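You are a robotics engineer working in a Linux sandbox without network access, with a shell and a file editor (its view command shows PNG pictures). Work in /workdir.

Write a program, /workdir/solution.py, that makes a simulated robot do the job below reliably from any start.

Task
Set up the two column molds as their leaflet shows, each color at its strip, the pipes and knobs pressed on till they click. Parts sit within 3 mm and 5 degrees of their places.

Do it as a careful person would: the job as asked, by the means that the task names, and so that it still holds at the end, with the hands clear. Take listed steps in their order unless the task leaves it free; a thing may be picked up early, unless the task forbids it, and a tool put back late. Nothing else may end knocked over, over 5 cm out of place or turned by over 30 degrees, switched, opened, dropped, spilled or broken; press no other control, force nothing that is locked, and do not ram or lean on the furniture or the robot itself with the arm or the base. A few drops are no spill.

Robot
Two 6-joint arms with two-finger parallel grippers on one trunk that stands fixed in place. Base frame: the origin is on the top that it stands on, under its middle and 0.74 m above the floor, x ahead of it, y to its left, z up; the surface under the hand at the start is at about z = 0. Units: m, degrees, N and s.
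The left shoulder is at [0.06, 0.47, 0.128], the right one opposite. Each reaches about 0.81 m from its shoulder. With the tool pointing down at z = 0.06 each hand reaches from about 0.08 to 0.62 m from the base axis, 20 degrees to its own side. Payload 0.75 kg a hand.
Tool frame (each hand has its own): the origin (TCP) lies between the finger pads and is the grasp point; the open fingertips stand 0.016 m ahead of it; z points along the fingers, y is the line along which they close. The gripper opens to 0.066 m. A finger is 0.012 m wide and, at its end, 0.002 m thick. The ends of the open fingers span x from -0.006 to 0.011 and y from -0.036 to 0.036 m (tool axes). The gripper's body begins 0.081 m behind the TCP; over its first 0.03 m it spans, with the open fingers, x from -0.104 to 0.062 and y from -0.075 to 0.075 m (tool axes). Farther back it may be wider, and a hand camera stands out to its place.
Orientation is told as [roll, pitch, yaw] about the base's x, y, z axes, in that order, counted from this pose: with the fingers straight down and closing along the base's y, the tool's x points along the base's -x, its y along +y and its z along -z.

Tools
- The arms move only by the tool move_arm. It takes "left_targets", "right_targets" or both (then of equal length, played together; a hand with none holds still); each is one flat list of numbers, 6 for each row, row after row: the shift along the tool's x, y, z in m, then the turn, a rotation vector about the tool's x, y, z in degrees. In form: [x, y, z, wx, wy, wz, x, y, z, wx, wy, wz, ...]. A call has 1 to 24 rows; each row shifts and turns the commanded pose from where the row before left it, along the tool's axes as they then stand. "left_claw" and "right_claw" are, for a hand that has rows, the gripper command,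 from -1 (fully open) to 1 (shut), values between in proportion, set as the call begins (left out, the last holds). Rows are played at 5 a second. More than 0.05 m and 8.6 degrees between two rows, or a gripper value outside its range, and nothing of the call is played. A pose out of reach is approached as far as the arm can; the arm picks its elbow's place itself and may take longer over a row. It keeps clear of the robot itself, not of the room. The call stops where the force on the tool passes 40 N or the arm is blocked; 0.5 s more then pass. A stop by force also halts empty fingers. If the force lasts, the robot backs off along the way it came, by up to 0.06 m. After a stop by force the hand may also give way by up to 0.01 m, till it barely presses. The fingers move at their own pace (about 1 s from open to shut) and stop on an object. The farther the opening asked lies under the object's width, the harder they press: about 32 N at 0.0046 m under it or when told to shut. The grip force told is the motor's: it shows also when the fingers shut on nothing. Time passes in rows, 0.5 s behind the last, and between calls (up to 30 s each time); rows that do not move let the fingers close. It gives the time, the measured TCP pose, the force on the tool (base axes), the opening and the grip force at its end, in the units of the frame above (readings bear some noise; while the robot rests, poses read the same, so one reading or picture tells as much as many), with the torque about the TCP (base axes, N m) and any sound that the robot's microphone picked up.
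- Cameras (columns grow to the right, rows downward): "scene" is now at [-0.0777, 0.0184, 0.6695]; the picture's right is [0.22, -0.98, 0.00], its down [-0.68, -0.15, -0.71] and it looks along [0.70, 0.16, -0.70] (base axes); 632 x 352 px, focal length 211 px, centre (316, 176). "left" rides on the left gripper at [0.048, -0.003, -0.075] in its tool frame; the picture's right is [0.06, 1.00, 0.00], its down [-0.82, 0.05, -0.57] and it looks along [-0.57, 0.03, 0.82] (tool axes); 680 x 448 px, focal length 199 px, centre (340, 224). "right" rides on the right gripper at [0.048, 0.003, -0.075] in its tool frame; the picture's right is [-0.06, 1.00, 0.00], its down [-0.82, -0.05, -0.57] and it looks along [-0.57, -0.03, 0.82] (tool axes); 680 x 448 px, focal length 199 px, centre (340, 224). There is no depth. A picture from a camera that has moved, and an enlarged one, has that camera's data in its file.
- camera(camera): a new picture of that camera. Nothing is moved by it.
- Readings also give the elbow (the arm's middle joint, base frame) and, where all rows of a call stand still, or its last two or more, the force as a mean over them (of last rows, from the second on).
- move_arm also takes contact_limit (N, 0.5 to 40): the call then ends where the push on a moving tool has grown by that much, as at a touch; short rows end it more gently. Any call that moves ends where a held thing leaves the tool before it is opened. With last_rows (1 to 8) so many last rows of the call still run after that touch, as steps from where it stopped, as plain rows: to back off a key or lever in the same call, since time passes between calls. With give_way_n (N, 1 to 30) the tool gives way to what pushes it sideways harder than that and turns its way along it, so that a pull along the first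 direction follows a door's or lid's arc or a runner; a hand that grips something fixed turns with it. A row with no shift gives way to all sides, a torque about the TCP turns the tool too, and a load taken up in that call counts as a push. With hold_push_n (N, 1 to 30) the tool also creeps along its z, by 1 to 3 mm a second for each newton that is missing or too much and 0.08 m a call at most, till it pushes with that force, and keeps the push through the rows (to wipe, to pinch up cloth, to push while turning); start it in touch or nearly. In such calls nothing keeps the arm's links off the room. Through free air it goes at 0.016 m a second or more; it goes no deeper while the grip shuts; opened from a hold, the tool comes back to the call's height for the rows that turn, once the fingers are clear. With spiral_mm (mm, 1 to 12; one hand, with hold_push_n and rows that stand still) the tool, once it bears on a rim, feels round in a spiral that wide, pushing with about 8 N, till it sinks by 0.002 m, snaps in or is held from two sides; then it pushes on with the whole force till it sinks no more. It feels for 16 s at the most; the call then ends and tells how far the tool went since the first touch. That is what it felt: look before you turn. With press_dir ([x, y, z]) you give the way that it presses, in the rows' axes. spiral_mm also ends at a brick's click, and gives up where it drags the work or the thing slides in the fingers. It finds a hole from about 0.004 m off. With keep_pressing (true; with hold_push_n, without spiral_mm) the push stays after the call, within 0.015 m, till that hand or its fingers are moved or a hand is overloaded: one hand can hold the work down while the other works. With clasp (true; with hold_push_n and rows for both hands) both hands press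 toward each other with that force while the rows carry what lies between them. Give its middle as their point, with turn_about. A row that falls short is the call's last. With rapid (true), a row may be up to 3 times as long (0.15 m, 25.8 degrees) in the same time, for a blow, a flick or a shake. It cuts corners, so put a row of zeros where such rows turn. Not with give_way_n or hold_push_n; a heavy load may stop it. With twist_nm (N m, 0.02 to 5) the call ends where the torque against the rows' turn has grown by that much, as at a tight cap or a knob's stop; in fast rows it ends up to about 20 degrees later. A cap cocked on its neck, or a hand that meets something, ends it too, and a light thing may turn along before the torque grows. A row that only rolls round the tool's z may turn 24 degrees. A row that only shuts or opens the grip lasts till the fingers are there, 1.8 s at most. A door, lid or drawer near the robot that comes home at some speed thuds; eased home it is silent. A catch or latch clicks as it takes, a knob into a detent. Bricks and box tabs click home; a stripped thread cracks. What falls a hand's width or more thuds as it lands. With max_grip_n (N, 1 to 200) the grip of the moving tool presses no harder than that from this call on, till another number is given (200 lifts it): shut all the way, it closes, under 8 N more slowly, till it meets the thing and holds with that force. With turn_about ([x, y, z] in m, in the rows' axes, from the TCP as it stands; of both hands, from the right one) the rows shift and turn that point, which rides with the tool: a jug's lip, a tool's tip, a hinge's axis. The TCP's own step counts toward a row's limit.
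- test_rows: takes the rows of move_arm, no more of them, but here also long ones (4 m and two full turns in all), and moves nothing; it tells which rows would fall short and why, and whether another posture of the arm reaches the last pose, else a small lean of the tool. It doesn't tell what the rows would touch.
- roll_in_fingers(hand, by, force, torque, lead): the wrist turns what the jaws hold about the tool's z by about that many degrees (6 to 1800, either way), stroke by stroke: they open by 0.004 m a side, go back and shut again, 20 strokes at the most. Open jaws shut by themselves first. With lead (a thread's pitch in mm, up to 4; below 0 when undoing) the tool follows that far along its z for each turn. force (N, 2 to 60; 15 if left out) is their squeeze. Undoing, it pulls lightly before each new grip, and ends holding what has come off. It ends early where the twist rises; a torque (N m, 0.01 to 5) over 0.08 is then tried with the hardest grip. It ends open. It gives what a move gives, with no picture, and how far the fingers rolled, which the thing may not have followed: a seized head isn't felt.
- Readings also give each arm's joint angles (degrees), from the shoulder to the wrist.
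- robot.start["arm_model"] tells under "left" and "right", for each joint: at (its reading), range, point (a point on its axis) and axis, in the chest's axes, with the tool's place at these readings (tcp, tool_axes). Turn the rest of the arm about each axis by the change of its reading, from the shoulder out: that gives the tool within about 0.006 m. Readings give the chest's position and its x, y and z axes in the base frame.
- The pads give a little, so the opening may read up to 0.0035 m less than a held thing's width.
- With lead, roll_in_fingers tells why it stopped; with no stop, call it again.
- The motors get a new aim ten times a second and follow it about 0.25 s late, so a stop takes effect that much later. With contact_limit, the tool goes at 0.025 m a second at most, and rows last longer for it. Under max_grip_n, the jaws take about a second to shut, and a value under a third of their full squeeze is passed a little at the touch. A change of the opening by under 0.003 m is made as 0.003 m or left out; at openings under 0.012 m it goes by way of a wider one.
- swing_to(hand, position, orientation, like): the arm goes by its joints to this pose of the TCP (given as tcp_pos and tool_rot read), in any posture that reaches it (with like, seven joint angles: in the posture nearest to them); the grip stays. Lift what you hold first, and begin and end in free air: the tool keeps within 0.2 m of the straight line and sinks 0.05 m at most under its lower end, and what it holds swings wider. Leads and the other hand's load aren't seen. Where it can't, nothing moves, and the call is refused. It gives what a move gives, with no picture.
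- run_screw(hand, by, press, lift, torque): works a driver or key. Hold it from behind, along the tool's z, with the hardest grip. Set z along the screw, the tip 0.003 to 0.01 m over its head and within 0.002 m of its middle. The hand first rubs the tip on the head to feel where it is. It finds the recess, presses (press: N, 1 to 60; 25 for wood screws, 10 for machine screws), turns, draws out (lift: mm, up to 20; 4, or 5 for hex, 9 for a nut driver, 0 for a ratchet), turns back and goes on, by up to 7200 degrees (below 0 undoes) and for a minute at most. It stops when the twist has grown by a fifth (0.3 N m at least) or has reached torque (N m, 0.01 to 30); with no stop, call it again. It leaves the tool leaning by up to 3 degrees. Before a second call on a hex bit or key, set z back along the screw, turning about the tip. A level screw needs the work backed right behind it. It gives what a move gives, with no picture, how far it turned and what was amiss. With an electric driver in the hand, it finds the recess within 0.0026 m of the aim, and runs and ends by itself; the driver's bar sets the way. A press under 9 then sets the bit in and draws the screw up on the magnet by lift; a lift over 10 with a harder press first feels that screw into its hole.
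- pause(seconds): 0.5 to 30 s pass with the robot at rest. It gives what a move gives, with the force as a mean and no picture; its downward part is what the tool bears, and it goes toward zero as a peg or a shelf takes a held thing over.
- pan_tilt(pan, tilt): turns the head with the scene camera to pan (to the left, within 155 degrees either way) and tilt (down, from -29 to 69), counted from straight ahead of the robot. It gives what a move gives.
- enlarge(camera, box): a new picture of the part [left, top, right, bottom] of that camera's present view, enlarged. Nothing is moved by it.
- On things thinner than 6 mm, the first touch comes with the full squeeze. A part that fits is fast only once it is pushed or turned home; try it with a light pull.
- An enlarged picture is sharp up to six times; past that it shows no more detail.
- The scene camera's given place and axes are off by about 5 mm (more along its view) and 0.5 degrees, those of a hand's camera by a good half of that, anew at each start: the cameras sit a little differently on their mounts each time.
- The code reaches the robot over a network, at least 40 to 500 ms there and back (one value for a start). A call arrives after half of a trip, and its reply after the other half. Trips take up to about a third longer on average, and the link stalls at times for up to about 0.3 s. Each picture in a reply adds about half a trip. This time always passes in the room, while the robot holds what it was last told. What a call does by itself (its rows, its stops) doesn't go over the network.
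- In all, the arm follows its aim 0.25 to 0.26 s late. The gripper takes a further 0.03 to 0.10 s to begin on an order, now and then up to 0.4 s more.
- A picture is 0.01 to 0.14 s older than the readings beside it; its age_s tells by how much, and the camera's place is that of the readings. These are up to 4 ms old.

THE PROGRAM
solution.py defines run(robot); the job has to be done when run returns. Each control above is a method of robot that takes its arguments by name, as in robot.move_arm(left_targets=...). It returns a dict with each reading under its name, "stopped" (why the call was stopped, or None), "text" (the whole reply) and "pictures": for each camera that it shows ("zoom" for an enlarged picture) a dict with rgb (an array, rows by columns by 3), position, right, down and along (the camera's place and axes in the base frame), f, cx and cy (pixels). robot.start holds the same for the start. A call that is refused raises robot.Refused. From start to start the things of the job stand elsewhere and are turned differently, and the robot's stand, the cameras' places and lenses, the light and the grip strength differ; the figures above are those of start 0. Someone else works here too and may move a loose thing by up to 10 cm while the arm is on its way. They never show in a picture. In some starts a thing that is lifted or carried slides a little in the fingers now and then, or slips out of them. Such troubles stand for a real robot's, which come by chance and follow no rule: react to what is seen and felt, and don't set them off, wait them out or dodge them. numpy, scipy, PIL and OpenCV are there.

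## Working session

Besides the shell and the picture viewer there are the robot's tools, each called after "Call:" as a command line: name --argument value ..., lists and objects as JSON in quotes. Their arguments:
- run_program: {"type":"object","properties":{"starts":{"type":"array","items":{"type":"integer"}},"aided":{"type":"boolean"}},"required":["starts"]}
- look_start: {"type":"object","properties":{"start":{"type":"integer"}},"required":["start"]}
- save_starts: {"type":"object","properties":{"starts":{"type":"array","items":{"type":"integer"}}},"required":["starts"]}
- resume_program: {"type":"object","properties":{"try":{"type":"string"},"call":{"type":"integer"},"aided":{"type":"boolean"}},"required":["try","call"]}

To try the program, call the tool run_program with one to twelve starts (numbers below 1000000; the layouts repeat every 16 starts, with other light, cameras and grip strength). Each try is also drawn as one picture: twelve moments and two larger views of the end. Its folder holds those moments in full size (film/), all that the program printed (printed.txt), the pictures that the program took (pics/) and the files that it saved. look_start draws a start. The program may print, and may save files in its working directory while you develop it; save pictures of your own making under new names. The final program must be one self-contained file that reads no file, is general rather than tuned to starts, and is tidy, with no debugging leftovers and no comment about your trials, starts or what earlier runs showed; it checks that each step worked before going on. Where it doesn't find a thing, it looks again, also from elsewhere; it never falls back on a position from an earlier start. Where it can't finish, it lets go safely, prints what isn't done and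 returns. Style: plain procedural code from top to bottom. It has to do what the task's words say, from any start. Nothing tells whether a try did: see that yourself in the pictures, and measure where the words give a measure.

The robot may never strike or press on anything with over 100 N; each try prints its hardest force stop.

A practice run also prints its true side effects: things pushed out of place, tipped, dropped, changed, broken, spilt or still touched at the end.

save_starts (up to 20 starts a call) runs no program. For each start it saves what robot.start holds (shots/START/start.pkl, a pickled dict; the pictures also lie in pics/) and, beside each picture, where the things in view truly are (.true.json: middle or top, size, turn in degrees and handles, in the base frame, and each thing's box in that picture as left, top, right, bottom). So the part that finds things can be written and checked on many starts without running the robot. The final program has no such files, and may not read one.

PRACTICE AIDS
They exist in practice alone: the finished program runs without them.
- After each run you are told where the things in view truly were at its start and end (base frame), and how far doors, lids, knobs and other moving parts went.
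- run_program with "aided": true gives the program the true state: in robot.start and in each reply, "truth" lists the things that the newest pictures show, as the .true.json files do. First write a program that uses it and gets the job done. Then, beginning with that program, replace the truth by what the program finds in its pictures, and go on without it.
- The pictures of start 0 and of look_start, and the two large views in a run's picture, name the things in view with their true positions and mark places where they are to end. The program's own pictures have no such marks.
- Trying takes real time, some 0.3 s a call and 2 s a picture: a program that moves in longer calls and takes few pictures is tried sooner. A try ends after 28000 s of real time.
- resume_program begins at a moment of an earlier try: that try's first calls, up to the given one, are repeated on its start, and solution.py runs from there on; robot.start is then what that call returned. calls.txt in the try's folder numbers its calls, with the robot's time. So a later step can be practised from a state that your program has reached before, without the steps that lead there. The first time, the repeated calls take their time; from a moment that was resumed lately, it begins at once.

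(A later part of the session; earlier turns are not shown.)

```bash
cd /workdir && cat dev/sum.sh; dev/sum.sh 048 2>&1 | head -120
```

```text
#!/bin/bash
# sum.sh RUN : one-line-per-event summary
for d in /workdir/runs/$1*; do echo "--- $(basename $d) $(tail -1 $d/log.txt) | $(tail -1 $d/printed.txt | cut -c1-100)"
 awk '/==== STEP/ && !/\(in /{st=$4" "$5} /TROUBLE|EXC|STOPPED|HEARD|FAULT/ && !/heard: snap/{print "   ",st,substr($0,1,170)} /no entry/{n[st]++} / plan .*False/{r=r" "st} END{s="";for(k in n)s=s" "k":"n[k]; if(s!=""||r!="")print "    misses"s" relays"r}' $d/log.txt; done
tail: cannot open '/workdir/runs/048_start159/log.txt' for reading: No such file or directory
--- 048_start159  | Both molds are set up.
awk: fatal: cannot open file `/workdir/runs/048_start159/log.txt' for reading: No such file or directory
tail: cannot open '/workdir/runs/048_start160/log.txt' for reading: No such file or directory
--- 048_start160  | Both molds are set up.
awk: fatal: cannot open file `/workdir/runs/048_start160/log.txt' for reading: No such file or directory
tail: cannot open '/workdir/runs/048_start161/log.txt' for reading: No such file or directory
--- 048_start161  | Both molds are set up.
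awk: fatal: cannot open file `/workdir/runs/048_start161/log.txt' for reading: No such file or directory
tail: cannot open '/workdir/runs/048_start162/log.txt' for reading: No such file or directory
--- 048_start162  | Both molds are set up.
awk: fatal: cannot open file `/workdir/runs/048_start162/log.txt' for reading: No such file or directory
tail: cannot open '/workdir/runs/048_start163/log.txt' for reading: No such file or directory
--- 048_start163  | Both molds are set up.
awk: fatal: cannot open file `/workdir/runs/048_start163/log.txt' for reading: No such file or directory
tail: cannot open '/workdir/runs/048_start164/log.txt' for reading: No such file or directory
--- 048_start164  | Both molds are set up.
awk: fatal: cannot open file `/workdir/runs/048_start164/log.txt' for reading: No such file or directory
tail: cannot open '/workdir/runs/048_start165/log.txt' for reading: No such file or directory
--- 048_start165  | Both molds are set up.
awk: fatal: cannot open file `/workdir/runs/048_start165/log.txt' for reading: No such file or directory
tail: cannot open '/workdir/runs/048_start166/log.txt' for reading: No such file or directory
--- 048_start166  | Both molds are set up.
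awk: fatal: cannot open file `/workdir/runs/048_start166/log.txt' for reading: No such file or directory
tail: cannot open '/workdir/runs/048_start167/log.txt' for reading: No such file or directory
--- 048_start167  | Both molds are set up.
awk: fatal: cannot open file `/workdir/runs/048_start167/log.txt' for reading: No such file or directory
tail: cannot open '/workdir/runs/048_start168/log.txt' for reading: No such file or directory
--- 048_start168  | Both molds are set up.
awk: fatal: cannot open file `/workdir/runs/048_start168/log.txt' for reading: No such file or directory
tail: cannot open '/workdir/runs/048_start169/log.txt' for reading: No such file or directory
--- 048_start169  | Not done: bar, blue knob, pink knob
awk: fatal: cannot open file `/workdir/runs/048_start169/log.txt' for reading: No such file or directory
tail: cannot open '/workdir/runs/048_start170/log.txt' for reading: No such file or directory
--- 048_start170  | Both molds are set up.
awk: fatal: cannot open file `/workdir/runs/048_start170/log.txt' for reading: No such file or directory
```

```bash
cd /workdir && python3 -m py_compile solution.py && echo compiled; grep -nE "open\(|pickle|np\.load|imread|imwrite|\.save\(|truth|#D|TODO|debug|sleep" solution.py; echo ---; grep -nE "print\(" solution.py; echo ---; grep -niE "#.*(trial|earlier run|start [0-9]|seed|tried|practice)" solution.py; echo ---; sed -n 1,40p solution.py; for d in runs/048_start*; do echo "== $d"; cat $d/printed.txt | sort | uniq -c; done
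```

```text
compiled
---
1971:        print(f"Trouble: {trouble}")
1996:    print("Not done: " + ", ".join(missing) if missing else "Both molds are set up.")
---
---
"""Sets up the two column molds in the leaflet's order: cups, pipes, screens, guide bar, knobs.

Parts are found by colour in the head camera and measured by fitting their edges. The stand is the
reference that all three cameras and both arms are calibrated against. Units: m, rad, N.
"""
import re
from collections import Counter
from functools import lru_cache, partial
from itertools import compress, dropwhile, product
from types import SimpleNamespace as Record

import cv2
import numpy as np
from scipy import ndimage
from scipy.optimize import least_squares
from scipy.spatial import ConvexHull
from scipy.spatial.transform import Rotation

DEG = np.pi / 180
UP = np.array([0.0, 0.0, 1.0])

# The kit. A part's frame has z up, as assembled, and its origin in the middle of its foot.
STAND_HALF_WIDTH, STAND_HALF_LENGTH, STAND_HEIGHT, PLINTH_HEIGHT = 0.042, 0.089, 0.022, 0.009
SEAT_OFFSET, RECESS_RADIUS, RECESS_DEPTH = 0.046, 0.0289, 0.01
STRIP_X, STRIP_HALF_WIDTH, STRIP_HALF_LENGTH = -0.036, 0.0042, 0.0182
CUP_RADIUS, CUP_BORE, CUP_HEIGHT, CUP_CHAMFER, CUP_FLOOR = 0.028, 0.0253, 0.024, 0.0012, 0.006
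PIPE_RADIUS, PIPE_BORE, PIPE_LENGTH, PIPE_CHAMFER = 0.025, 0.0224, 0.1, 0.0002
DISC_RADIUS, DISC_HEIGHT = 0.0212, 0.0035
ROD_RADIUS, ROD_LENGTH, ROD_TIP_RADIUS, ROD_TAPER = 0.004, 0.142, 0.0025, 0.002
BAR_HALF_WIDTH, BAR_HALF_LENGTH, BAR_HEIGHT, HOLE_RADIUS = 0.011, 0.08, 0.015, 0.00495
LUG_HALF_WIDTH, LUG_HALF_LENGTH, LUG_HEIGHT = 0.0075, 0.0193, 0.005
KNOB_RADIUS, KNOB_HEIGHT, KNOB_ROUNDING, KNOB_BORE_DEPTH = 0.011, 0.02, 0.002, 0.012

# The round parts as upright cylinders to keep clear of: radius and height.
CYLINDERS = {
    "cup": [(CUP_RADIUS, CUP_HEIGHT)],
    "pipe": [(PIPE_RADIUS, PIPE_LENGTH)],
    "screen": [(DISC_RADIUS, DISC_HEIGHT), (ROD_RADIUS + 0.002, ROD_LENGTH)],
    "knob": [(KNOB_RADIUS, KNOB_HEIGHT)],
}
== runs/048_start159
      1 Both molds are set up.
      1 Trouble: a pose is out of reach
== runs/048_start160
      1 Both molds are set up.
== runs/048_start161
      1 Both molds are set up.
      1 Trouble: it slipped out of the fingers
      1 Trouble: it was not where it had been seen
== runs/048_start162
      1 Both molds are set up.
== runs/048_start163
      1 Both molds are set up.
      1 Trouble: it was not where it had been seen
== runs/048_start164
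      1 Both molds are set up.
      1 Trouble: it is not seen to sit in its place
      1 Trouble: it was not where it had been seen
== runs/048_start165
      1 Both molds are set up.
== runs/048_start166
      1 Both molds are set up.
      1 Trouble: it is not seen to sit in its place
== runs/048_start167
      1 Both molds are set up.
      1 Trouble: a pose is out of reach
      1 Trouble: it is not seen to sit in its place
== runs/048_start168
      1 Both molds are set up.
== runs/048_start169
      1 Not done: bar, blue knob, pink knob
      3 Trouble: it can't be found
      8 Trouble: it can't be reached
      1 Trouble: it is not seen to sit in its place
      1 Trouble: it lies another way up
      2 Trouble: it slipped out of the fingers
      1 Trouble: it was not where it had been seen
== runs/048_start170
      1 Both molds are set up.
```

```bash
cd /workdir && ls runs/048_start169 runs/048_start161
```

```text
runs/048_start161:
calls.txt
film
film.png
pics
printed.txt
solution.py

runs/048_start169:
calls.txt
film
film.png
pics
printed.txt
solution.py
```

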